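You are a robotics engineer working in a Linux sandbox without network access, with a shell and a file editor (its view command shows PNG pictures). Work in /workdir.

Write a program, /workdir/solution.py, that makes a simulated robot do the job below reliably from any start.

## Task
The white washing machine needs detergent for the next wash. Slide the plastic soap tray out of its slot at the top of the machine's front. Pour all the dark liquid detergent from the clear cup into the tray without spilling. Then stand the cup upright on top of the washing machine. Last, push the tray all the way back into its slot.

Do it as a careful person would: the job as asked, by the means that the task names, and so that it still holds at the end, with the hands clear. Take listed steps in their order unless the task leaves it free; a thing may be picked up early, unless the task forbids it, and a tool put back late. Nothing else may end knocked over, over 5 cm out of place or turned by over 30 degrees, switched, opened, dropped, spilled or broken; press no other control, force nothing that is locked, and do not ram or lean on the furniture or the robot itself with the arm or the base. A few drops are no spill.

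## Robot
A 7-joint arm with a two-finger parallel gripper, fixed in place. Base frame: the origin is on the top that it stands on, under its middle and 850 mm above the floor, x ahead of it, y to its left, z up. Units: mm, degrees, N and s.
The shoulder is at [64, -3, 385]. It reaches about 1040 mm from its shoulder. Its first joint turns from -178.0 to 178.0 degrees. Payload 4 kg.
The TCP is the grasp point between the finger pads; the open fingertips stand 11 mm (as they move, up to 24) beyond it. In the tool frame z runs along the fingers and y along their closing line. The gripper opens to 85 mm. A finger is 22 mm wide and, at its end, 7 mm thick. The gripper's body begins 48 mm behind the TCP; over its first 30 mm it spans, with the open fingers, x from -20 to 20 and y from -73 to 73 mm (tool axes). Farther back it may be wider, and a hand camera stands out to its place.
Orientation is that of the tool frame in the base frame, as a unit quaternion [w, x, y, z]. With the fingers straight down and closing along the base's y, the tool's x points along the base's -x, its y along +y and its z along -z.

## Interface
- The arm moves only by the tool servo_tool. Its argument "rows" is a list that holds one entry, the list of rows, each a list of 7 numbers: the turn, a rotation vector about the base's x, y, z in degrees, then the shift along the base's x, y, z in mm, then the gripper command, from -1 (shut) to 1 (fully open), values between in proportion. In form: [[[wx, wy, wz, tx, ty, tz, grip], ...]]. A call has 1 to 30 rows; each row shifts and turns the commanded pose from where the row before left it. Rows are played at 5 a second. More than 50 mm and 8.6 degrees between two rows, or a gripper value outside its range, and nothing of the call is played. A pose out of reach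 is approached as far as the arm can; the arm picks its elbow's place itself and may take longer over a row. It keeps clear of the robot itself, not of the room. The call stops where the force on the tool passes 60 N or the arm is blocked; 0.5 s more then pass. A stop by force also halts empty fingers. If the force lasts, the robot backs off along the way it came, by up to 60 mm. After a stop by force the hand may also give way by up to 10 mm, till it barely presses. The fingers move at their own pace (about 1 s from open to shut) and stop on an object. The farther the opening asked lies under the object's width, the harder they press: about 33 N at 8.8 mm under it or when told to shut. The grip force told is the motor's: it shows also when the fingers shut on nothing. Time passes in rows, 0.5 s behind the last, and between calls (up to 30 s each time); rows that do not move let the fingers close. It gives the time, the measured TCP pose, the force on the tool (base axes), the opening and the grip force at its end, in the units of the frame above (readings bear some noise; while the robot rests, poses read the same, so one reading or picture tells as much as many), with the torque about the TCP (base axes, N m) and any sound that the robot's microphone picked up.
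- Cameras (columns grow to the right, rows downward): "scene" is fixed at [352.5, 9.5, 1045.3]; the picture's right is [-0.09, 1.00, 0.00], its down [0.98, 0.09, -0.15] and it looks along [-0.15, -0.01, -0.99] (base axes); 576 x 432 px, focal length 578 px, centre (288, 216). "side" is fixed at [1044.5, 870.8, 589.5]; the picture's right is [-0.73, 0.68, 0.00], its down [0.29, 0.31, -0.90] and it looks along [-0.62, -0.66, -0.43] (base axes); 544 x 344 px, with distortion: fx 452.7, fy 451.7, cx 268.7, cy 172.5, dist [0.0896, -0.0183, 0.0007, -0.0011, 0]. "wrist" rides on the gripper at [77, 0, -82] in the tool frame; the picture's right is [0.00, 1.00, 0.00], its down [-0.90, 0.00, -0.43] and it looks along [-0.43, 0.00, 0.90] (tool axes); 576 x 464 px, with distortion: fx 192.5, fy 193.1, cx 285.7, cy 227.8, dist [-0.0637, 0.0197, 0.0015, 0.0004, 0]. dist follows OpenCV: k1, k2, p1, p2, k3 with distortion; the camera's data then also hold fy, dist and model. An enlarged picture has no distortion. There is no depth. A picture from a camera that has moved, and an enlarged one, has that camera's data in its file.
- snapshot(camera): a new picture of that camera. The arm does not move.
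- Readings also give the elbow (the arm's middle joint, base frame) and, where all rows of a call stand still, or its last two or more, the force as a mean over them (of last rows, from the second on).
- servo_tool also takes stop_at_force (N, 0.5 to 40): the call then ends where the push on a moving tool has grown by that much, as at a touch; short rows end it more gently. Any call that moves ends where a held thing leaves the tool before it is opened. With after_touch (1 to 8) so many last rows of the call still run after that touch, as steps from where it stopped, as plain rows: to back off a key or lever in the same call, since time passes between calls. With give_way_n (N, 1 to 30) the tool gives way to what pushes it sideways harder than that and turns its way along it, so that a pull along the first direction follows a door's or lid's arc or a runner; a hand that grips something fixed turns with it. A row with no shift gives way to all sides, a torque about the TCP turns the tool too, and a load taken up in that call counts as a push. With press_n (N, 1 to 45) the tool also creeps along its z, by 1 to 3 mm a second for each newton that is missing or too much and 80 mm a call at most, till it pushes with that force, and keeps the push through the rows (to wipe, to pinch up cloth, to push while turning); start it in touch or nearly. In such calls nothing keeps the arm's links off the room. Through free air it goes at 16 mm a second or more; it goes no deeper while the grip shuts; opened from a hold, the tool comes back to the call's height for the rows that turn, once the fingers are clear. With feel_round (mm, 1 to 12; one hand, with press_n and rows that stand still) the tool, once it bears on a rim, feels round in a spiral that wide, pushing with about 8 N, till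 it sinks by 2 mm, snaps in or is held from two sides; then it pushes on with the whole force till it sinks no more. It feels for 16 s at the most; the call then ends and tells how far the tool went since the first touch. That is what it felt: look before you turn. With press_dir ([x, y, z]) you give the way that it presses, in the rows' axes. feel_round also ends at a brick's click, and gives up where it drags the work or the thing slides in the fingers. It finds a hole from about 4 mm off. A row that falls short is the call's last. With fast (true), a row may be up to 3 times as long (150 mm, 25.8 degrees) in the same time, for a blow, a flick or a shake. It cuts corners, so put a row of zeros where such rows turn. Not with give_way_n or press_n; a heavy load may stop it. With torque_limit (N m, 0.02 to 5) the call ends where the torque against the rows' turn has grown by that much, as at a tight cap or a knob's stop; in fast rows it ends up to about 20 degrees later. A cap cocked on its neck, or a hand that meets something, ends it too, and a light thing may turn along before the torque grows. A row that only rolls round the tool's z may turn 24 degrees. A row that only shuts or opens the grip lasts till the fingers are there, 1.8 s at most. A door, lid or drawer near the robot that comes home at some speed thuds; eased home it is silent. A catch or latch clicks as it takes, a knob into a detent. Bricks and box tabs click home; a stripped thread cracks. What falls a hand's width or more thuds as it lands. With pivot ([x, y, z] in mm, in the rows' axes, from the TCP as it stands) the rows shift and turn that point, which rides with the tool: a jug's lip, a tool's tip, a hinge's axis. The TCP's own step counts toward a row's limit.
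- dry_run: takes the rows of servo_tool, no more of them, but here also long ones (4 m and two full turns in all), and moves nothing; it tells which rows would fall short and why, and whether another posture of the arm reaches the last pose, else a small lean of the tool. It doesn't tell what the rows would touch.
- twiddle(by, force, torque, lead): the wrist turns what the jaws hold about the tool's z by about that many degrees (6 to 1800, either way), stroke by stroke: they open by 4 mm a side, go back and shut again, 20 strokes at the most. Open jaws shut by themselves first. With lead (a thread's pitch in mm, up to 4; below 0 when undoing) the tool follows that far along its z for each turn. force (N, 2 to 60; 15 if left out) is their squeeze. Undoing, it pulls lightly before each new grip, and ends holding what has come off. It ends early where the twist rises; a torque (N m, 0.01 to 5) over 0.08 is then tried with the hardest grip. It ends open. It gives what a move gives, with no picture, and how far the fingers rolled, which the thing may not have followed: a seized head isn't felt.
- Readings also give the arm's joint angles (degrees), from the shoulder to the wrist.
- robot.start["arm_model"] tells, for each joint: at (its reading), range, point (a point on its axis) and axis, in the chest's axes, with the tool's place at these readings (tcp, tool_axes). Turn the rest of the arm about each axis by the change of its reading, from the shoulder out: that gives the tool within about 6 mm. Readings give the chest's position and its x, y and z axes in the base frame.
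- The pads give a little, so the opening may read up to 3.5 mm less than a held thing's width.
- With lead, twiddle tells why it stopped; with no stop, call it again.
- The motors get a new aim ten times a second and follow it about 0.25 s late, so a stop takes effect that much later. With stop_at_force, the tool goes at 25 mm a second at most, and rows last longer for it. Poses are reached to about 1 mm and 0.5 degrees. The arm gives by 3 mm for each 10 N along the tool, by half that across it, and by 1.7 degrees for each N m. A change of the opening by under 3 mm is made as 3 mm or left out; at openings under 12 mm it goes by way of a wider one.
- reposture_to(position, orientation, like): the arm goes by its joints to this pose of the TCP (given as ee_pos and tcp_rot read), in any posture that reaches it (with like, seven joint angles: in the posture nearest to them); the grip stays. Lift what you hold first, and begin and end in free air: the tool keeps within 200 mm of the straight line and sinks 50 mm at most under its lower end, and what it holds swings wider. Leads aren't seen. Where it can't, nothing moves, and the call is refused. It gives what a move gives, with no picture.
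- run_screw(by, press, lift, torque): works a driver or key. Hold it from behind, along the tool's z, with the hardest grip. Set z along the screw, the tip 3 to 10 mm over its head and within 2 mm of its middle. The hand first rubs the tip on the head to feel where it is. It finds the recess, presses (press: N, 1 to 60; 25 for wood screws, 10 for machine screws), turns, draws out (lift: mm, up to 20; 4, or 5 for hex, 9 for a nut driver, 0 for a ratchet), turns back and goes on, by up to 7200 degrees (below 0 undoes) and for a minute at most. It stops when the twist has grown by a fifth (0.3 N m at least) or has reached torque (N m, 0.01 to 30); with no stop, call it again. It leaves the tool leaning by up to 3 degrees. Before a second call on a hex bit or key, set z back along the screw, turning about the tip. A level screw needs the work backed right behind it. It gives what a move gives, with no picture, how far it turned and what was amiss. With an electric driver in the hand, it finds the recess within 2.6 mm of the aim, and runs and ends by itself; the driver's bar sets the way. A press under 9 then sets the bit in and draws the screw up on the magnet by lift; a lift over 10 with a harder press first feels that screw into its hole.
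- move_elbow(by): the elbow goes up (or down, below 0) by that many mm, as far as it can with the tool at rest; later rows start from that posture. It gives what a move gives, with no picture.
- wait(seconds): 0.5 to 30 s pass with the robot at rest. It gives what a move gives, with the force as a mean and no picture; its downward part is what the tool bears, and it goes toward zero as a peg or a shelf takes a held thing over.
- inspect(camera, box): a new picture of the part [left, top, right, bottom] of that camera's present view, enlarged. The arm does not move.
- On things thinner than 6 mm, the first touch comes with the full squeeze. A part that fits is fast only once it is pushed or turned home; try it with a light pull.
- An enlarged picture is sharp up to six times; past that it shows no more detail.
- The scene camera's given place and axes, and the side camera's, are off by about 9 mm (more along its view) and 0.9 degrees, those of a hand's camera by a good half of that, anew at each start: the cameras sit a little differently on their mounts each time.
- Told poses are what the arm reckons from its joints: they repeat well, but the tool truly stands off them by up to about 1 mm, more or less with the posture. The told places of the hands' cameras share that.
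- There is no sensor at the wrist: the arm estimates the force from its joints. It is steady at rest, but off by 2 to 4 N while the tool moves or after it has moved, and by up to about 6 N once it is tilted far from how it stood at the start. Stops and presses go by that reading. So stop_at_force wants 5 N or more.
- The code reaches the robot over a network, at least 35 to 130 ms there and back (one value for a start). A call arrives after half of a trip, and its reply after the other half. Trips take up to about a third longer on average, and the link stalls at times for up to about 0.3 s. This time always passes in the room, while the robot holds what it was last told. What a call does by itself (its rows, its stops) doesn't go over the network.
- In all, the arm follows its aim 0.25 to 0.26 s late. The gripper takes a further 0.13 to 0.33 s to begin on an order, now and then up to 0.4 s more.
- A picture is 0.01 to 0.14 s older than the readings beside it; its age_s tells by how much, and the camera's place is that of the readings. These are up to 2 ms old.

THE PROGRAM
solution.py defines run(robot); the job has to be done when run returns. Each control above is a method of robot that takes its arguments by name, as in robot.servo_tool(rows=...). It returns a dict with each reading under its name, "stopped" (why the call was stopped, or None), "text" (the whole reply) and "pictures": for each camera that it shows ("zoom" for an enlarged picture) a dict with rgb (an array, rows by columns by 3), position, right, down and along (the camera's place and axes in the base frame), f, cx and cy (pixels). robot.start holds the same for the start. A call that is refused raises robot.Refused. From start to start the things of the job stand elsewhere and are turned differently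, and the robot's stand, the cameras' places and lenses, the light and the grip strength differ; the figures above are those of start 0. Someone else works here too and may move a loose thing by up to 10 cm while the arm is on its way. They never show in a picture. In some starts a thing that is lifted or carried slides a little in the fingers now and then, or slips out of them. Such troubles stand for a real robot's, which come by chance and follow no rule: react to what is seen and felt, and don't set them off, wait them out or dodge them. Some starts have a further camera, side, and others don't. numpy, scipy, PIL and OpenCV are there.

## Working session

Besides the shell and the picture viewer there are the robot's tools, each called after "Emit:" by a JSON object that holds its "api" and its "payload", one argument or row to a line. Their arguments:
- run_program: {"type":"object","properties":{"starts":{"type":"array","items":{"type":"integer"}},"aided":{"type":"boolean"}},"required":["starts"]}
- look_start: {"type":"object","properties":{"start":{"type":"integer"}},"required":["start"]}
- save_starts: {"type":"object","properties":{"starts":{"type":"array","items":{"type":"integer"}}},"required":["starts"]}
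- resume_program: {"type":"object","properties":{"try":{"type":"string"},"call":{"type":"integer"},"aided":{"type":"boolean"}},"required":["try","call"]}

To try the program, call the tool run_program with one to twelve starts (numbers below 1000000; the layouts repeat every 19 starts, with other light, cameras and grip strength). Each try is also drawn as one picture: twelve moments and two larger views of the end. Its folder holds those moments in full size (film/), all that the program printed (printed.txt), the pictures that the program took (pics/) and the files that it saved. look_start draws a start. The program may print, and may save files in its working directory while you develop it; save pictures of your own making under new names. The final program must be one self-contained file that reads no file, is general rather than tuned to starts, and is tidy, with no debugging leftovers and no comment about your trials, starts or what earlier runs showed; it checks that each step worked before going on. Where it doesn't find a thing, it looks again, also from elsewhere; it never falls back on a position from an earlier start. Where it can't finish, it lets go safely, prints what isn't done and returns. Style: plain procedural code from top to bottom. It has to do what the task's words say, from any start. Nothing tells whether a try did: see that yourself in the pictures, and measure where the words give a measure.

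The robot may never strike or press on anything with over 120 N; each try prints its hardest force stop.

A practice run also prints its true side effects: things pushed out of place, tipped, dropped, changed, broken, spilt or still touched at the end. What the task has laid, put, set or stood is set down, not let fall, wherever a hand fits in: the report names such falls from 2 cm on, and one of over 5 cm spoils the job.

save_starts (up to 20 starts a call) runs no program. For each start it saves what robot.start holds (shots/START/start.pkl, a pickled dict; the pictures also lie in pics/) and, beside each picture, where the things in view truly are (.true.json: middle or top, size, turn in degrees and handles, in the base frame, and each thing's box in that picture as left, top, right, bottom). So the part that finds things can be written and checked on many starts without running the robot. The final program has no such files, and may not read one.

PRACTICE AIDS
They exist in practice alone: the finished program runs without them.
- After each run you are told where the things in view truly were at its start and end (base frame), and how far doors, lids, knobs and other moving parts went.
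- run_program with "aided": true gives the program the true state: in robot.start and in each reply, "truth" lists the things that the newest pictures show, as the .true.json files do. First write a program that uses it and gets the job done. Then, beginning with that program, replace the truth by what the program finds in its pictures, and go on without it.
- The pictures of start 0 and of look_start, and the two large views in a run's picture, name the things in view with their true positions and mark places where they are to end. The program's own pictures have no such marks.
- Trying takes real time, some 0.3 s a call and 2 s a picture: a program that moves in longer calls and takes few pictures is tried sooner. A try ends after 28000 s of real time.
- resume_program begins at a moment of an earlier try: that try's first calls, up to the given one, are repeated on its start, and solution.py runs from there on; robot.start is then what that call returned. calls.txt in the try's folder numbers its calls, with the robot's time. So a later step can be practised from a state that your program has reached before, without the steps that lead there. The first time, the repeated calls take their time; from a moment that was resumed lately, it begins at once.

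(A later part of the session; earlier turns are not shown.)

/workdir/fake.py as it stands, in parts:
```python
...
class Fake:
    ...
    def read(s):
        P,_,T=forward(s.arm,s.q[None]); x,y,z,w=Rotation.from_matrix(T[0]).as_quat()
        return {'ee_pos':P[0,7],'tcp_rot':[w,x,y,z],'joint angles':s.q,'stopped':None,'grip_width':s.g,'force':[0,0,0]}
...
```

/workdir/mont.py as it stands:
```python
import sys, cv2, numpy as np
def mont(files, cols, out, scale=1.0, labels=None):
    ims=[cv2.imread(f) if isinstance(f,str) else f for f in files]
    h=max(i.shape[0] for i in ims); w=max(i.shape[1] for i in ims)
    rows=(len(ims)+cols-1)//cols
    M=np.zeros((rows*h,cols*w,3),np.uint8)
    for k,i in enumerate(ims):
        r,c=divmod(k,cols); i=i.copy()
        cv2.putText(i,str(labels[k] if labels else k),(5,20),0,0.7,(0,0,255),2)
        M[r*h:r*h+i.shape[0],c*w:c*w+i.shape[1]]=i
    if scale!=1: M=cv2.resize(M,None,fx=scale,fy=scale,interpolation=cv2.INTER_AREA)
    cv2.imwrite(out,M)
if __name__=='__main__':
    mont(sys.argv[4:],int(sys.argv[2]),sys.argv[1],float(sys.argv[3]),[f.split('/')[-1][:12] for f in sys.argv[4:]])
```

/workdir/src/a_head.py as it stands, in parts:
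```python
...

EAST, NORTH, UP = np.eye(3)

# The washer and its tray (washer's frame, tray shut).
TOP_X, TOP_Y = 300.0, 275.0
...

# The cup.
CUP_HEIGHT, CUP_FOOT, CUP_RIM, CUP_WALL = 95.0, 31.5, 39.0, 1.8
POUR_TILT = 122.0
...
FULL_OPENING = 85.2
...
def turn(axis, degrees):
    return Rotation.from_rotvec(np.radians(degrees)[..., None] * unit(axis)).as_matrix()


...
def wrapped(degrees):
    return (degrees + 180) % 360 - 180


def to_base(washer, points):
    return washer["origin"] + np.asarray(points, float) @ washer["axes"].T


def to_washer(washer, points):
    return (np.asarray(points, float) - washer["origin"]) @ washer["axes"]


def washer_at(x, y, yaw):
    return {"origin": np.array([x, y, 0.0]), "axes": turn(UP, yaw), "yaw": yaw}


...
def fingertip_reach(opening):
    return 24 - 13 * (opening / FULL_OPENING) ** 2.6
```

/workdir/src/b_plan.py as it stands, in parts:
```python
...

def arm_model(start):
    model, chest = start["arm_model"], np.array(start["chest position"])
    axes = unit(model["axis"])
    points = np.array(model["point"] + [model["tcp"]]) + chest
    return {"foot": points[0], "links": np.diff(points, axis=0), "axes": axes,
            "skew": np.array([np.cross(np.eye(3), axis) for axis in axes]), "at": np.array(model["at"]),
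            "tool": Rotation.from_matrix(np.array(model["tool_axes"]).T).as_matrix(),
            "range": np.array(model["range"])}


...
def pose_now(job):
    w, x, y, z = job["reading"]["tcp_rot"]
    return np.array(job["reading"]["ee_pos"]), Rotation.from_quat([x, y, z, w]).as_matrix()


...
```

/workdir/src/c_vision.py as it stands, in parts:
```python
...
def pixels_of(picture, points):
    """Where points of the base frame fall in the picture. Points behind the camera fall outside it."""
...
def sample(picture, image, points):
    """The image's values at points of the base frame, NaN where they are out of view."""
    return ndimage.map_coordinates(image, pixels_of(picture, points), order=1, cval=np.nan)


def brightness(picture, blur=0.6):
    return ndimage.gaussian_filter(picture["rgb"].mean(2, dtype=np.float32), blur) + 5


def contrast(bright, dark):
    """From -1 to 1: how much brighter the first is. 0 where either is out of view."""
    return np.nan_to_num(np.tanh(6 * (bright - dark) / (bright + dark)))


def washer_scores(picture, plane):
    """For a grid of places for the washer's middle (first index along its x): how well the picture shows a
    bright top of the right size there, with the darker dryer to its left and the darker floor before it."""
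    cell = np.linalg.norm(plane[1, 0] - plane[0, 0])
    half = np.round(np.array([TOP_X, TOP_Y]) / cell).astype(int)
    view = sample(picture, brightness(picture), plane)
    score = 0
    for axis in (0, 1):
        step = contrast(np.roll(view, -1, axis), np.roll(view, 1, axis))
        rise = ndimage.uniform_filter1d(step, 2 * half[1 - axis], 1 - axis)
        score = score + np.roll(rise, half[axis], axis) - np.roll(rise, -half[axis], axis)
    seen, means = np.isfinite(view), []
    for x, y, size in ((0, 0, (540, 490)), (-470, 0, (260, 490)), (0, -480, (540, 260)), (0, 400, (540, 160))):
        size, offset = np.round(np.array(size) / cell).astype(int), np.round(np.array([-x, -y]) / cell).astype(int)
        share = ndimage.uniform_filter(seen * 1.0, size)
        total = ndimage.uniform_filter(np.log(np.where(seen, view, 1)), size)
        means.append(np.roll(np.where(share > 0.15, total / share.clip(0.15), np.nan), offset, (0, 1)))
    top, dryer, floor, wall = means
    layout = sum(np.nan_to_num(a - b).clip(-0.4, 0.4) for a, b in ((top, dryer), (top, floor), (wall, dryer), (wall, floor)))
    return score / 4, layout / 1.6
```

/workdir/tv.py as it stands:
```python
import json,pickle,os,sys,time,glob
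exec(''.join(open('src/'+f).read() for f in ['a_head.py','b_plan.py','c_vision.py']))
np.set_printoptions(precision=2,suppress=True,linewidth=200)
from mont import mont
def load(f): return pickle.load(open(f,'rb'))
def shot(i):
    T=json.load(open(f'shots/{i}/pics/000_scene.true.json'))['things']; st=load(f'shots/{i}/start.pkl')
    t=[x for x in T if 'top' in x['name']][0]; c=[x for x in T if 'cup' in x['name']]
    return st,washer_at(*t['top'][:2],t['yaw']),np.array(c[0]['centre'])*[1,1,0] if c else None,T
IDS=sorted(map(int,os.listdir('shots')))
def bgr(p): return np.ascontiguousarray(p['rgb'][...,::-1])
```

View /workdir/v/a.png

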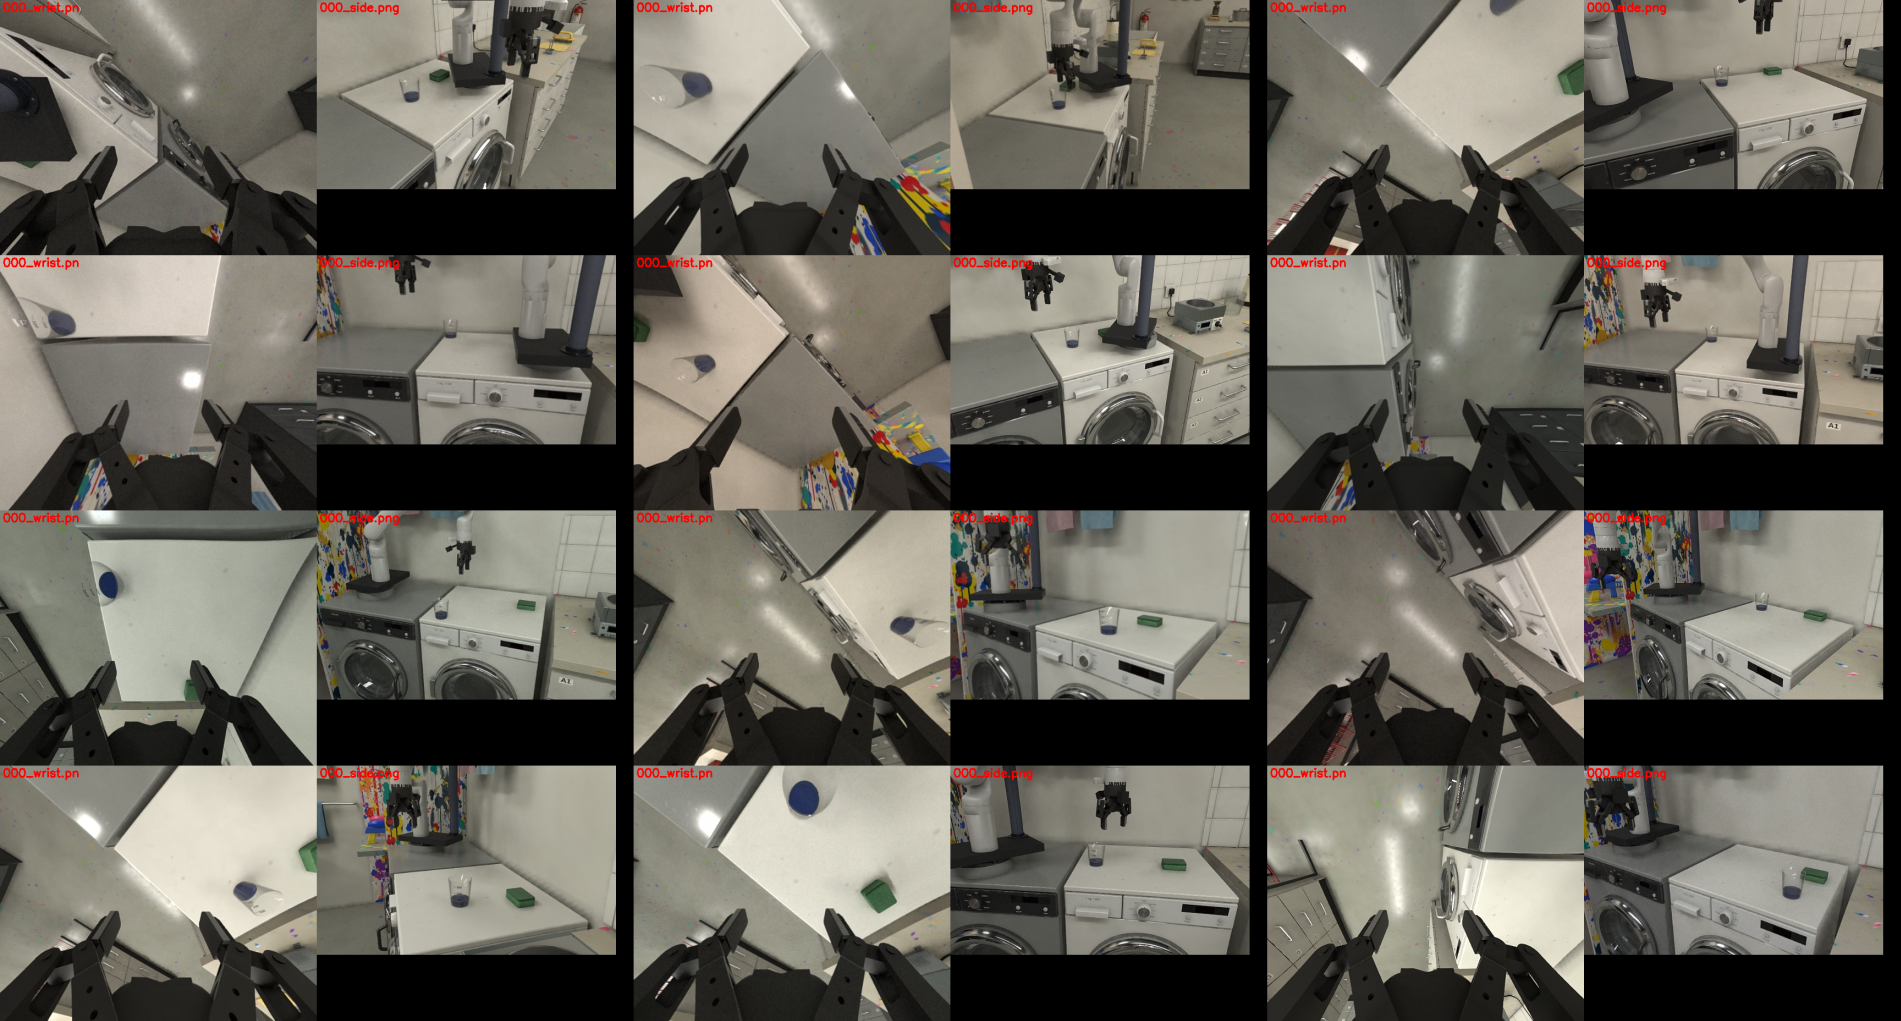

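```bash
cd /workdir && python3 - <<'E'
s=open('src/c_vision.py').read()
s=s[:s.index('def washer_scores')]
s+='''def patch(xs, ys, z=0.0, count=12):
    """A grid of points over a level rectangle."""
    return np.array([(x, y, z) for x in np.linspace(*xs, count) for y in np.linspace(*ys, count)])


def outline_scores(view, cell):
    """For each cell of a view from above: how well a bright rectangle like the top shows round it."""
    half = np.round(np.array([TOP_X, TOP_Y]) / cell).astype(int)
    score = 0
    for axis in (0, 1):
        step = contrast(np.roll(view, -1, axis), np.roll(view, 1, axis))
        rise = ndimage.uniform_filter1d(step, 2 * half[1 - axis], 1 - axis)
        score = score + np.roll(rise, half[axis], axis) - np.roll(rise, -half[axis], axis)
    return score / 4


def layout_score(picture, image, washer):
    """How well the picture shows a bright top and wall with the darker dryer to the left and the floor in front."""
    levels = []
    for xs, ys, z in (((-270, 270), (-245, 245), 0), ((-650, -350), (-245, 245), 0),
                      ((-600, 250), (-900, -450), -850), ((-600, 250), (330, 450), 0)):
        values = sample(picture, image, to_base(washer, patch(xs, ys, z)))
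        values = values[np.isfinite(values)]
        levels.append(np.log(np.percentile(values, 65)) if len(values) > 20 else np.nan)
    top, dryer, floor, wall = levels
    steps = [top - dryer, top - floor, wall - dryer, wall - floor, top - np.log(np.percentile(image, 85))]
    return np.nan_to_num(steps).clip(-0.3, 0.3).sum()


def washer_guesses(pictures):
    """Poses of the washer that fit the pictures, as (score, washer), best first."""
    cell, yaws = 12.0, np.arange(0, 180, 2)
    span = np.arange(-110, 111) * cell
    plane = np.stack(np.meshgrid(span, span, [0.0], indexing="ij"), -1)[:, :, 0]
    images = [brightness(picture) for picture in pictures]
    scores = np.zeros((len(yaws), len(span), len(span)))
    for picture, image in zip(pictures, images):
        found = np.array([outline_scores(sample(picture, image, plane @ turn(UP, yaw).T), cell) for yaw in yaws])
        scores += (found + 3 * ndimage.maximum_filter(found, (1, 3, 3))) / 4
    peaks = np.argwhere(scores == ndimage.maximum_filter(scores, (5, 7, 7)))
    guesses = []
    for k, i, j in peaks[np.argsort(-scores[tuple(peaks.T)])[:60]]:
        for yaw in (yaws[k], yaws[k] + 180):
            washer = washer_at(*(turn(UP, yaws[k]) @ plane[i, j])[:2], yaw)
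            layout = sum(layout_score(picture, image, washer) for picture, image in zip(pictures, images))
            guesses.append((scores[k, i, j] + 0.4 * layout, washer, scores[k, i, j], layout))
    return sorted(guesses, key=lambda guess: -guess[0])
'''
open('src/c_vision.py','w').write(s)
E
cat > t1.py <<'E'
exec(open('tv.py').read())
def one(i):
    st,W,c,T=shot(i); P=st['pictures']
    return [washer_guesses([P[k] for k in ks]) for ks in (('scene','wrist','side'),('scene','wrist'),('scene',))]
from multiprocessing import Pool
t0=time.time()
with Pool(2) as P: R=P.map(one,IDS)
pickle.dump(R,open('/tmp/R.pkl','wb'))
print(time.time()-t0)
E
cat > t2.py <<'E'
exec(open('tv.py').read())
R=load('/tmp/R.pkl'); WS=[shot(i)[1] for i in IDS]
for wt in (0.2,0.4,0.7):
  for m in range(3):
    res=[]
    for i,r,W in zip(IDS,R,WS):
        G=sorted([(g[2]+wt*g[3],g[1]) for g in r[m]],key=lambda g:-g[0])
        near=[np.linalg.norm(g[1]['origin']-W['origin'])<100 and abs(wrapped(g[1]['yaw']-W['yaw']))<12 for g in G]
        a=[g for g,n in zip(G,near) if n]; b=[g for g,n in zip(G,near) if not n]
        res.append(((a[0][0] if a else 0)-b[0][0],i,G[0][0],np.linalg.norm(G[0][1]['origin']-W['origin']),abs(wrapped(G[0][1]['yaw']-W['yaw'])),b[0][1],W))
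    res.sort(key=lambda x:x[0]); r=np.array([x[:5] for x in res])
    print(wt,m,'min score %.2f'%r[:,2].min(),'err',np.sort(r[:,3])[-4:].round(),np.sort(r[:,4])[-3:],[(x[1],round(float(x[0]),2),to_washer(x[6],x[5]['origin'])[:2].round().tolist(),int(wrapped(x[5]['yaw']-x[6]['yaw']))) for x in res[:4]])
E
OMP_NUM_THREADS=1 python3 t1.py; python3 t2.py
```

```text
148.38026547431946
0.2 0 min score 1.31 err [24. 25. 25. 35.] [  1. 179. 180.] [(11, -0.03, [-2.0, -1.0], -179), (24, -0.01, [0.0, -7.0], -180), (0, 0.03, [12.0, 3.0], -180), (8, 0.08, [-12.0, 1.0], -179)]
0.2 1 min score 0.82 err [ 26.  27.  29. 344.] [  2.   2. 180.] [(24, -0.01, [12.0, -7.0], -180), (50, -0.01, [4.0, -344.0], 1), (44, 0.04, [9.0, -173.0], 5), (39, 0.04, [-2.0, -333.0], -1)]
0.2 2 min score 0.46 err [ 36.  37.  40. 590.] [179. 179. 179.] [(21, -0.05, [-2.0, -11.0], -179), (40, -0.04, [-15.0, 25.0], -179), (50, -0.01, [-590.0, 6.0], -89), (68, -0.01, [-10.0, -18.0], 179)]
0.4 0 min score 1.58 err [ 25.  35. 241. 262.] [  5. 179. 180.] [(32, -0.06, [5.0, -262.0], 1), (11, -0.05, [-2.0, -1.0], -179), (8, -0.05, [0.0, -241.0], 5), (24, -0.01, [0.0, -7.0], -180)]
0.4 1 min score 0.90 err [283. 305. 333. 344.] [  3.   5. 180.] [(50, -0.31, [4.0, -344.0], 1), (39, -0.25, [-2.0, -333.0], -1), (32, -0.17, [-7.0, -262.0], 1), (44, -0.17, [9.0, -173.0], 5)]
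0.4 2 min score 0.60 err [ 37.  40. 112. 250.] [179. 179. 179.] [(21, -0.1, [-2.0, -11.0], -179), (30, -0.09, [-80.0, 78.0], 35), (40, -0.07, [-15.0, 25.0], -179), (50, -0.07, [-250.0, -5.0], -91)]
0.7 0 min score 1.91 err [241. 249. 262. 344.] [  2.   5. 179.] [(8, -0.46, [0.0, -241.0], 5), (32, -0.42, [5.0, -262.0], 1), (50, -0.38, [16.0, -344.0], 1), (11, -0.09, [-2.0, -1.0], -179)]
0.7 1 min score 1.11 err [335. 344. 446. 617.] [ 5. 45. 91.] [(50, -0.76, [4.0, -344.0], 1), (39, -0.69, [-2.0, -333.0], -1), (32, -0.58, [-7.0, -262.0], 1), (54, -0.5, [14.0, -305.0], 3)]
0.7 2 min score 0.78 err [114. 135. 321. 382.] [179. 179. 179.] [(30, -0.32, [-80.0, 78.0], 35), (50, -0.21, [-284.0, -256.0], -47), (21, -0.17, [-2.0, -11.0], -179), (68, -0.13, [-8.0, 114.0], 179)]
```

```bash
cd /workdir && cat > t3.py <<'E'
exec(open('tv.py').read())
regs={'top':((-270,270),(-245,245)),'left':((-650,-350),(-245,245)),'right':((350,650),(-245,245)),'front':((-300,300),(-600,-380)),'back':((-300,300),(380,600))}
for cam in ('scene','wrist','side'):
    L=[]
    for i in IDS:
        st,W,c,T=shot(i); p=st['pictures'][cam]; im=brightness(p); l=[]
        for k,(xs,ys) in regs.items():
            v=sample(p,im,to_base(W,patch(xs,ys))); v=v[np.isfinite(v)&(v>60)]
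            l.append(np.log(np.median(v)) if len(v)>20 else np.nan)
        L.append(l+[np.log(np.percentile(im,85))])
    L=np.array(L)
    for name,d in (('top-left',L[:,0]-L[:,1]),('right-left',L[:,2]-L[:,1]),('top-right',L[:,0]-L[:,2]),('top-front',L[:,0]-L[:,3]),('top-back',L[:,0]-L[:,4]),('back-front',L[:,4]-L[:,3]),('top-p85',L[:,0]-L[:,5])):
        print(cam,name,np.isfinite(d).sum(),np.nanpercentile(d,[0,5,25,50,75,95,100]))
E
python3 t3.py
```

```text
scene top-left 59 [0.23 0.36 0.52 0.56 0.59 0.62 0.65]
scene right-left 50 [-0.03  0.1   0.21  0.29  0.34  0.4   0.44]
scene top-right 50 [0.16 0.19 0.23 0.26 0.3  0.34 0.36]
scene top-front 59 [0.05 0.1  0.24 0.29 0.34 0.39 0.45]
scene top-back 56 [-0.04 -0.03 -0.    0.02  0.05  0.12  0.17]
scene back-front 56 [-0.07  0.05  0.19  0.26  0.33  0.39  0.44]
scene top-p85 59 [-0.08 -0.05 -0.03 -0.01 -0.    0.01  0.04]
wrist top-left 34 [0.36 0.39 0.43 0.45 0.48 0.53 0.59]
wrist right-left 24 [-0.13 -0.01  0.06  0.12  0.17  0.27  0.28]
wrist top-right 41 [0.12 0.17 0.23 0.3  0.36 0.44 0.62]
wrist top-front 54 [0.16 0.28 0.33 0.35 0.38 0.59 0.66]
wrist top-back 14 [-0.02 -0.01  0.    0.02  0.05  0.09  0.11]
wrist back-front 12 [0.18 0.22 0.27 0.33 0.52 0.63 0.63]
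wrist top-p85 56 [-0.03 -0.01  0.01  0.02  0.04  0.11  0.19]
side top-left 59 [0.32 0.35 0.51 0.53 0.56 0.6  0.65]
side right-left 51 [-0.06 -0.01  0.18  0.25  0.34  0.37  0.39]
side top-right 51 [0.18 0.19 0.22 0.26 0.31 0.39 0.62]
side top-front 59 [0.04 0.08 0.13 0.3  0.41 0.49 0.58]
side top-back 59 [-0.03 -0.02  0.02  0.05  0.08  0.12  0.16]
side back-front 59 [-0.08  0.    0.06  0.25  0.38  0.48  0.54]
side top-p85 59 [-0.04 -0.03 -0.01  0.    0.02  0.04  0.07]
```

```bash
cd /workdir && python3 - <<'E'
s=open('src/c_vision.py').read()
a=s.index('def layout_score'); b=s.index('def washer_guesses')
s=s[:a]+'''def layout_score(picture, image, washer):
    """How well the shades of the top and of what lies round it fit the washer's pose."""
    white, score = np.percentile(image, 85), 0
    for xs, ys, shade in SURROUNDINGS:
        values = sample(picture, image, to_base(washer, patch(xs, ys))) / white
        values = values[values > 0.35]
        if len(values) > 20:
            score += 0.15 - min(0.4, abs(np.log(np.median(values) / shade)))
    return score


'''+s[b:]
open('src/c_vision.py','w').write(s)
s=open('src/a_head.py').read()
s=s.replace('''# The cup.
''','''# The top and what shows round it from above: x range, y range, brightness beside that of the top.
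SURROUNDINGS = [((-270, 270), (-245, 245), 1.0),
                ((-650, -350), (-245, 245), 0.6),       # dryer
                ((350, 650), (-245, 245), 0.77),        # counter
                ((-300, 300), (-600, -380), 0.73),      # floor
                ((-300, 300), (380, 600), 0.97)]        # wall

# The cup.
''')
open('src/a_head.py','w').write(s)
E
sed -i 's/for wt in (0.2,0.4,0.7)/for wt in (0.3,0.6,1.0)/' t2.py; OMP_NUM_THREADS=1 python3 t1.py; python3 t2.py
```

```text
152.8115451335907
0.3 0 min score 1.23 err [24. 25. 25. 35.] [1. 1. 1.] [(68, 0.13, [-1.0, -25.0], -179), (38, 0.24, [1.0, -147.0], 2), (49, 0.27, [-1.0, -13.0], -179), (57, 0.28, [0.0, -9.0], -180)]
0.3 1 min score 0.87 err [25. 26. 27. 29.] [2. 2. 2.] [(68, 0.05, [2.0, -18.0], 179), (40, 0.18, [-1.0, -107.0], 1), (38, 0.21, [1.0, -135.0], 2), (49, 0.21, [-1.0, -13.0], -179)]
0.3 2 min score 0.50 err [30. 36. 37. 40.] [2. 2. 2.] [(68, 0.02, [-10.0, -18.0], 179), (57, 0.05, [-252.0, -9.0], 0), (24, 0.07, [24.0, -7.0], -180), (49, 0.1, [-1.0, -25.0], -179)]
0.6 0 min score 1.44 err [24. 25. 25. 35.] [1. 1. 1.] [(38, 0.22, [1.0, -147.0], 2), (68, 0.27, [-1.0, -25.0], -179), (0, 0.39, [12.0, -117.0], 0), (19, 0.48, [0.0, -165.0], 0)]
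0.6 1 min score 0.99 err [25. 26. 27. 29.] [2. 2. 2.] [(40, 0.09, [-1.0, -107.0], 1), (68, 0.1, [2.0, -18.0], 179), (38, 0.19, [1.0, -135.0], 2), (44, 0.25, [9.0, -173.0], 5)]
0.6 2 min score 0.59 err [30. 36. 37. 40.] [2. 2. 2.] [(68, 0.03, [-10.0, -18.0], 179), (57, 0.08, [-252.0, -9.0], 0), (38, 0.13, [-216.0, -21.0], 0), (24, 0.13, [24.0, -7.0], -180)]
1.0 0 min score 1.74 err [24. 25. 25. 35.] [1. 1. 1.] [(38, 0.19, [1.0, -147.0], 2), (68, 0.33, [0.0, -109.0], 1), (0, 0.41, [12.0, -117.0], 0), (19, 0.54, [0.0, -165.0], 0)]
1.0 1 min score 1.15 err [ 26.  27.  29. 107.] [2. 2. 2.] [(40, -0.02, [-1.0, -107.0], 1), (68, 0.13, [-262.0, -26.0], -1), (38, 0.16, [1.0, -135.0], 2), (52, 0.18, [-11.0, -191.0], 1)]
1.0 2 min score 0.69 err [30. 36. 37. 40.] [2. 2. 2.] [(68, 0.05, [-10.0, -18.0], 179), (57, 0.12, [-252.0, -9.0], 0), (24, 0.13, [12.0, -259.0], 0), (38, 0.13, [-216.0, -21.0], 0)]
```

```bash
cd /workdir && python3 - <<'E'
s=open('src/c_vision.py').read()
a=s.index('def layout_score'); b=s.index('def washer_guesses')
s=s[:a]+'''def layout_score(picture, image, washer):
    """How well the shades of the top and of what lies round it fit the washer's pose."""
    white, levels = np.percentile(image, 88), []
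    for xs, ys, shade in SURROUNDINGS:
        values = sample(picture, image, to_base(washer, patch(xs, ys)))
        values = values[values > 0.35 * white]
        levels.append(np.median(values) / shade if len(values) > 20 else np.nan)
    misfits = np.abs(np.log(np.array([white] + levels[1:]) / levels[0]))
    return np.nansum(0.15 - misfits.clip(0, 0.4))


'''+s[b:]
open('src/c_vision.py','w').write(s)
E
OMP_NUM_THREADS=1 python3 t1.py; python3 t2.py; python3 - <<'E'
exec(open('tv.py').read())
st,W,c,T=shot(68)
for cam,p in st['pictures'].items():
    im=brightness(p)
    for w in (W,washer_at(*W['origin'][:2],W['yaw']+180)):
        l=[]
        for xs,ys,sh in SURROUNDINGS:
            v=sample(p,im,to_base(w,patch(xs,ys))); v=v[v>0.35*np.percentile(im,88)]; l.append((len(v),round(float(np.median(v))) if len(v) else 0))
        print(cam,l,np.percentile(im,88),layout_score(p,im,w))
print(st['arm_model']['range'])
E
```

```text
154.96974301338196
0.3 0 min score 1.22 err [24. 25. 25. 35.] [1. 1. 1.] [(68, 0.16, [-1.0, -25.0], -179), (49, 0.24, [-1.0, -13.0], -179), (38, 0.25, [1.0, -147.0], 2), (11, 0.29, [-26.0, -1.0], -89)]
0.3 1 min score 0.86 err [25. 26. 27. 29.] [1. 2. 2.] [(68, 0.07, [2.0, -18.0], 179), (44, 0.16, [9.0, -173.0], 5), (40, 0.18, [-1.0, -107.0], 1), (49, 0.19, [-1.0, -13.0], -179)]
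0.3 2 min score 0.45 err [30. 36. 37. 40.] [2. 2. 2.] [(68, 0.03, [-10.0, -18.0], 179), (24, 0.07, [24.0, -7.0], -180), (49, 0.08, [-1.0, -25.0], -179), (30, 0.1, [-349.0, -19.0], 1)]
0.6 0 min score 1.44 err [24. 25. 25. 35.] [1. 1. 1.] [(38, 0.23, [1.0, -147.0], 2), (68, 0.28, [0.0, -109.0], 1), (0, 0.4, [12.0, -117.0], 0), (49, 0.49, [-1.0, -13.0], -179)]
0.6 1 min score 0.96 err [25. 26. 27. 29.] [2. 2. 2.] [(44, 0.08, [9.0, -173.0], 5), (40, 0.09, [-1.0, -107.0], 1), (68, 0.13, [2.0, -18.0], 179), (21, 0.2, [1.0, -203.0], 1)]
0.6 2 min score 0.50 err [30. 36. 37. 40.] [2. 2. 2.] [(68, 0.06, [-10.0, -18.0], 179), (30, 0.09, [-349.0, -19.0], 1), (38, 0.11, [-216.0, -21.0], 0), (24, 0.13, [24.0, -7.0], -180)]
1.0 0 min score 1.72 err [24. 25. 25. 35.] [1. 1. 2.] [(68, 0.2, [0.0, -109.0], 1), (38, 0.21, [1.0, -147.0], 2), (0, 0.44, [12.0, -117.0], 0), (1, 0.47, [20.0, -201.0], 3)]
1.0 1 min score 1.10 err [ 27.  29. 107. 174.] [2. 2. 5.] [(44, -0.03, [9.0, -173.0], 5), (40, -0.02, [-1.0, -107.0], 1), (21, 0.03, [1.0, -203.0], 1), (1, 0.04, [8.0, -202.0], 3)]
1.0 2 min score 0.57 err [30. 36. 37. 40.] [2. 2. 2.] [(68, 0.08, [-176.0, 98.0], -45), (30, 0.08, [-349.0, -19.0], 1), (24, 0.1, [12.0, -259.0], 0), (38, 0.1, [-216.0, -21.0], 0)]
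scene [(118, 149), (27, 120), (137, 116), (134, 131), (26, 126)] 161.13884 0.05601704
scene [(118, 149), (137, 116), (27, 120), (26, 126), (134, 131)] 161.13884 0.12602378
wrist [(89, 170), (136, 117), (0, 0), (26, 146), (63, 174)] 173.39409 0.24437499054879416
wrist [(89, 170), (0, 0), (136, 117), (63, 174), (26, 146)] 173.39409 0.006523262857208306
side [(112, 176), (144, 124), (122, 134), (139, 166), (144, 168)] 183.2221 0.2598096
side [(112, 176), (122, 134), (144, 124), (144, 168), (139, 166)] 183.2221 0.09361736
[[-175.0, 175.0], [-126.0, 126.0], [-175.0, 175.0], [2.0, 145.0], [-175.0, 175.0], [-117.0, 117.0], [-175.0, 175.0]]
```

```bash
cd /workdir && python3 - <<'E'
s=open('t3.py').read()
s=s.replace("im=brightness(p); l=[]","im=brightness(p); l=[]; wm=ndimage.gaussian_filter(p['rgb'][...,0]*1.+1,1)/ndimage.gaussian_filter(p['rgb'][...,2]*1.+1,1)")
s=s.replace("v=v[np.isfinite(v)&(v>60)]","v=sample(p,wm,to_base(W,patch(xs,ys)))[np.isfinite(v)&(v>60)]").replace(",('top-p85',L[:,0]-L[:,5])","")
exec(s)
E
```

```text
scene top-left 59 [0.02 0.02 0.03 0.03 0.03 0.03 0.04]
scene right-left 50 [0.11 0.12 0.13 0.13 0.14 0.14 0.15]
scene top-right 50 [-0.12 -0.12 -0.11 -0.1  -0.1  -0.09 -0.08]
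scene top-front 59 [-0.02 -0.02 -0.02 -0.01 -0.    0.01  0.01]
scene top-back 56 [-0.02 -0.02 -0.02 -0.01 -0.01 -0.    0.03]
scene back-front 56 [-0.04 -0.01 -0.    0.01  0.02  0.02  0.03]
wrist top-left 34 [0.02 0.02 0.03 0.03 0.03 0.04 0.04]
wrist right-left 24 [0.09 0.11 0.11 0.13 0.13 0.14 0.14]
wrist top-right 41 [-0.11 -0.11 -0.1  -0.09 -0.08 -0.08 -0.06]
wrist top-front 54 [-0.07 -0.05 -0.03 -0.03 -0.02 -0.01  0.01]
wrist top-back 14 [-0.03 -0.02 -0.02 -0.02 -0.01 -0.01 -0.01]
wrist back-front 12 [-0.06 -0.05 -0.02 -0.01 -0.    0.01  0.02]
side top-left 59 [0.01 0.01 0.02 0.02 0.03 0.03 0.03]
side right-left 51 [0.01 0.02 0.1  0.11 0.12 0.12 0.13]
side top-right 51 [-0.1  -0.1  -0.09 -0.09 -0.08  0.    0.02]
side top-front 59 [-0.03 -0.03 -0.02  0.    0.01  0.03  0.03]
side top-back 59 [-0.03 -0.02 -0.02 -0.02 -0.02 -0.01 -0.01]
side back-front 59 [-0.02 -0.01 -0.01  0.02  0.03  0.05  0.05]
```

```bash
cd /workdir && python3 - <<'E'
s=open('src/c_vision.py').read()
a=s.index('def layout_score'); b=s.index('def washer_guesses')
s=s[:a]+'''def layout_score(picture, shades, warmths, washer):
    """How well the shades and the warmth of the top and of what lies round it fit the washer's pose."""
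    white, found = np.percentile(shades, 88), []
    for xs, ys, shade, warmth in SURROUNDINGS:
        values = np.array([sample(picture, image, to_base(washer, patch(xs, ys))) for image in (shades, warmths)])
        values = values[:, values[0] > 0.35 * white]
        level, colour = np.median(values, 1) if values.shape[1] > 20 else (np.nan, np.nan)
        found.append((np.log(level / white / shade), 3 * (colour - warmth)))
    misfits = [abs(found[0][0]), *np.abs(np.subtract(found[1:], found[0])).sum(1)]
    return np.nansum(0.2 - np.clip(misfits, 0, 0.55))


'''+s[b:]
s=s.replace('''    images = [brightness(picture) for picture in pictures]
''','''    views = [(picture, brightness(picture), tint(picture, RED, BLUE)) for picture in pictures]
''').replace("for picture, image in zip(pictures, images):\n        found","for picture, image, _ in views:\n        found").replace("layout_score(picture, image, washer) for picture, image in zip(pictures, images)","layout_score(*view, washer) for view in views")
s=s.replace('''def contrast(''','''def tint(picture, channel, other):
    """The logarithm of one colour channel's ratio to another."""
    smooth = [ndimage.gaussian_filter(picture["rgb"][..., i].astype(np.float32), 0.8) + 8 for i in (channel, other)]
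    return np.log(smooth[0] / smooth[1])


def contrast(''')
s+='''

def edge(start, end, bright_side, count=12):
    """Points along a straight edge, each with the direction to its brighter side."""
    return np.stack([np.linspace(start, end, count), np.tile(bright_side, (count, 1))], 1)


def edge_score(picture, image, points, sides, reach):
    """From -1 to 1: how well edges show at the points, looking `reach` mm to either side."""
    return contrast(*(sample(picture, image, points + sign * reach * sides) for sign in (1, -1))).mean(-1)


def best_fit(score, spans, steps):
    """The values within plus or minus `spans` with the best score, by ever finer grids. Also gives that score.
    `score` takes rows of values and how far apart the first of them lie."""
    grid = np.array(list(product(np.linspace(-1, 1, steps), repeat=len(spans)))) * spans
    best, spacing = 0, 2 * spans[0] / (steps - 1)
    while True:
        scores = score(best + grid, spacing)
        best = best + grid[scores.argmax()]
        if spacing < 0.3:
            return best, scores.max()
        grid, spacing = grid / 4, spacing / 4


def camera_offset(picture, position, tool):
    """How far the wrist camera sits off its told place, in the tool's frame, from the look of the open fingers."""
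    half, tip = FULL_OPENING / 2, fingertip_reach(FULL_OPENING)
    edges = np.vstack([part for side in (1, -1) for part in (
        edge((8, side * half, tip), (-8, side * half, tip), (0, -side, 0), 8),
        edge((-11, side * half, tip - 4), (-11, side * half, tip - 32), (0, -side, 0), 8),
        edge((11, side * (half + 1.5), tip), (11, side * (half + 5), tip), (0, 0, 1.5), 4))])
    image = brightness(picture)

    def score(offsets, spacing):
        points = position + (edges[:, 0] - offsets[:, None]) @ tool.T
        return edge_score(picture, image, points, edges[:, 1] @ tool.T, 0.4 + 0.7 * spacing)
    return best_fit(score, (18, 18, 18), 19)
'''
open('src/c_vision.py','w').write(s)
s=open('src/a_head.py').read()
a=s.index('# The top and what shows'); b=s.index('# The cup.')
s=s[:a]+'''# The top and what shows round it from above: x range, y range, brightness and warmth beside those of the top.
SURROUNDINGS = [((-270, 270), (-245, 245), 1.0, 0.0),
                ((-650, -350), (-245, 245), 0.6, -0.03),    # dryer
                ((350, 650), (-245, 245), 0.77, 0.09),      # counter
                ((-300, 300), (-600, -380), 0.73, 0.02),    # floor
                ((-300, 300), (380, 600), 0.97, 0.01)]      # wall

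'''+s[b:]
s=s.replace("EAST, NORTH, UP = np.eye(3)\n","EAST, NORTH, UP = np.eye(3)\nRED, GREEN, BLUE = range(3)\n")
open('src/a_head.py','w').write(s)
E
cat >> tv.py <<'E'
def pose_of(r): return pose_now({'reading':r})
def dots(im,p,pts,s=1,col=(0,0,255),o=(0,0)):
    r,c=pixels_of(p,pts)
    for a,b in zip(r.ravel(),c.ravel()): cv2.circle(im,(int(round((b+.5-o[0])*s-.5)),int(round((a+.5-o[1])*s-.5))),1,col,-1)
E
OMP_NUM_THREADS=1 python3 t1.py; python3 t2.py; python3 - <<'E'
exec(open('tv.py').read())
ims=[]
for d in sorted(glob.glob('runs/00[789]_*')):
    for f in sorted(glob.glob(d+'/k*_tray.pkl'))[:3]+glob.glob(d+'/k*_fingers.pkl'):
        k=load(f); p,T=pose_of(k['r']); t0=time.time()
        off,sc=camera_offset(k['pic'],p,T); print(f[5:],off,'%.2f'%sc,k['r']['grip_width'],'told',T.T@(k['pic']['position']-p),'%.1fs'%(time.time()-t0))
    im=cv2.resize(bgr(k['pic'])[40:300],None,fx=1.6,fy=1.6)
    pts=np.vstack([np.linspace(a,b,14) for s in (1,-1) for a,b in (((11,s*42.6,11),(-11,s*42.6,11)),((-11,s*42.6,11),(-11,s*42.6,-26)),((11,s*42.6,11),(11,s*49.6,11)),((11,s*42.6,11),(11,s*42.6,-26)))])
    dots(im,k['pic'],p+(pts-off)@T.T,1.6,o=(0,40)); ims.append(im)
mont(ims[-6:],2,'v/a.png')
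E
```

```text
171.6575481891632
0.3 0 min score 1.35 err [24. 25. 25. 35.] [1. 1. 1.] [(38, 0.24, [1.0, -147.0], 2), (0, 0.31, [12.0, -117.0], 0), (68, 0.35, [0.0, -109.0], 1), (19, 0.44, [0.0, -165.0], 0)]
0.3 1 min score 0.93 err [25. 26. 27. 29.] [1. 2. 2.] [(40, 0.13, [-1.0, -107.0], 1), (44, 0.16, [9.0, -173.0], 5), (38, 0.21, [1.0, -135.0], 2), (1, 0.31, [8.0, -202.0], 3)]
0.3 2 min score 0.47 err [30. 36. 37. 40.] [2. 2. 2.] [(50, 0.14, [-229.0, -12.0], 1), (30, 0.15, [-349.0, -19.0], 1), (38, 0.17, [-216.0, -21.0], 0), (27, 0.17, [-7.0, 111.0], -3)]
0.6 0 min score 1.59 err [24. 25. 25. 35.] [1. 1. 1.] [(38, 0.22, [1.0, -147.0], 2), (0, 0.26, [12.0, -117.0], 0), (68, 0.31, [0.0, -109.0], 1), (19, 0.47, [0.0, -165.0], 0)]
0.6 1 min score 1.12 err [ 26.  27.  29. 107.] [2. 2. 2.] [(40, -0.01, [-1.0, -107.0], 1), (44, 0.07, [9.0, -173.0], 5), (1, 0.17, [8.0, -202.0], 3), (38, 0.19, [1.0, -135.0], 2)]
0.6 2 min score 0.54 err [30. 36. 37. 40.] [2. 2. 2.] [(24, 0.16, [6.0, -248.0], -2), (11, 0.16, [12.0, -114.0], -1), (50, 0.16, [-229.0, -12.0], 1), (38, 0.19, [1.0, -135.0], 2)]
1.0 0 min score 1.94 err [24. 25. 25. 35.] [2. 2. 2.] [(38, 0.18, [1.0, -147.0], 2), (0, 0.22, [12.0, -117.0], 0), (68, 0.26, [0.0, -109.0], 1), (1, 0.45, [20.0, -201.0], 3)]
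1.0 1 min score 1.37 err [ 29. 107. 174. 202.] [2. 3. 5.] [(40, -0.2, [-1.0, -107.0], 1), (44, -0.04, [9.0, -173.0], 5), (1, -0.01, [8.0, -202.0], 3), (21, 0.08, [1.0, -203.0], 1)]
1.0 2 min score 0.64 err [30. 36. 37. 40.] [2. 2. 2.] [(24, 0.03, [12.0, -259.0], 0), (40, 0.08, [-11.0, -120.0], -1), (29, 0.13, [-23.0, -102.0], -1), (11, 0.13, [12.0, -114.0], -1)]
007_start7/k001_tray.pkl [ 0.5 -2.  -2. ] 0.60 85.2 told [ 77.    -0.46 -81.8 ] 0.2s
007_start7/k003_tray.pkl [ 5.37  0.38 -7.5 ] 0.60 85.2 told [ 76.72  -0.43 -82.29] 0.2s
007_start7/k004_tray.pkl [ 5.75  0.63 -8.38] 0.60 85.2 told [ 76.53  -0.8  -81.88] 0.2s
007_start7/k002_fingers.pkl [ 1.12 -2.13 -2.88] 0.72 85.2 told [ 77.    -0.46 -81.8 ] 0.2s
008_start2/k001_tray.pkl [-5.38 -1.25 18.12] 0.78 85.2 told [ 76.29   0.64 -81.94] 0.2s
008_start2/k003_tray.pkl [-5.63 -1.   18.12] 0.78 85.2 told [ 76.39   0.59 -81.82] 0.2s
008_start2/k004_tray.pkl [-5.   -1.   17.38] 0.80 84.8 told [ 76.28   0.72 -81.68] 0.2s
008_start2/k002_fingers.pkl [-5.75 -1.38 17.5 ] 0.77 85.2 told [ 76.29   0.64 -81.94] 0.2s
009_start0/k001_tray.pkl [ 0.87  3.88 -7.13] 0.65 85.1 told [ 77.55  -0.62 -81.57] 0.2s
009_start0/k003_tray.pkl [ 1.62  3.88 -8.25] 0.66 84.9 told [ 77.26  -0.68 -81.73] 0.2s
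009_start0/k004_tray.pkl [ 1.    3.63 -7.  ] 0.65 84.9 told [ 77.4   -0.73 -81.8 ] 0.2s
009_start0/k002_fingers.pkl [ 0.63  3.25 -6.63] 0.70 85.1 told [ 77.55  -0.62 -81.57] 0.2s
009_start11/k001_tray.pkl [-8.5 -2.5 13.5] 0.79 85.2 told [ 75.92  -0.15 -81.93] 0.2s
009_start11/k003_tray.pkl [-8.13 -2.38 12.5 ] 0.79 84.8 told [ 76.16   0.05 -81.7 ] 0.2s
009_start11/k004_tray.pkl [-8.62 -2.5  13.25] 0.78 85.2 told [ 76.07  -0.04 -81.58] 0.2s
009_start11/k002_fingers.pkl [-7.88 -2.63 13.25] 0.81 85.2 told [ 75.92  -0.15 -81.93] 0.2s
009_start12/k001_tray.pkl [ 0.25 -7.5  -0.5 ] 0.68 85.2 told [ 76.58   1.13 -81.96] 0.2s
009_start12/k003_tray.pkl [ 0.5  -7.13 -1.5 ] 0.68 84.8 told [ 76.66   0.82 -81.76] 0.2s
009_start12/k004_tray.pkl [ 0.   -7.13 -0.5 ] 0.68 85.2 told [ 76.8    0.61 -81.76] 0.2s
009_start12/k002_fingers.pkl [-0.12 -7.62 -1.5 ] 0.75 85.2 told [ 76.58   1.13 -81.96] 0.2s
009_start18/k001_tray.pkl [13.5   4.12 -5.38] 0.63 85.2 told [ 77.35   0.76 -81.93] 0.2s
009_start18/k003_tray.pkl [13.25  3.62 -5.  ] 0.63 84.8 told [ 77.2    0.71 -81.7 ] 0.2s
009_start18/k004_tray.pkl [13.38  4.12 -4.88] 0.63 85.2 told [ 77.48   0.6  -81.91] 0.2s
009_start18/k002_fingers.pkl [13.5   3.62 -5.25] 0.69 85.2 told [ 77.35   0.76 -81.93] 0.2s
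009_start5/k001_tray.pkl [ 5.25 -3.88  1.88] 0.72 85.1 told [ 76.9   -1.08 -81.4 ] 0.2s
009_start5/k003_tray.pkl [ 5.   -4.38  2.25] 0.70 85.1 told [ 77.06  -0.7  -81.63] 0.2s
009_start5/k004_tray.pkl [ 5.12 -4.5   2.63] 0.70 85.1 told [ 76.71  -0.93 -81.69] 0.2s
009_start5/k002_fingers.pkl [ 4.62 -4.    0.62] 0.76 85.1 told [ 76.9   -1.08 -81.4 ] 0.2s
009_start9/k001_tray.pkl [ 7.5   3.37 -0.25] 0.65 85.2 told [ 77.35  -0.96 -82.04] 0.2s
009_start9/k003_tray.pkl [7.   3.5  0.12] 0.66 85.2 told [ 77.52  -0.83 -82.01] 0.2s
009_start9/k004_tray.pkl [ 7.    3.87 -0.13] 0.67 85.2 told [ 77.71  -1.24 -82.  ] 0.2s
009_start9/k002_fingers.pkl [2.75 1.   3.37] 0.64 85.2 told [ 77.35  -0.96 -82.04] 0.2s
```

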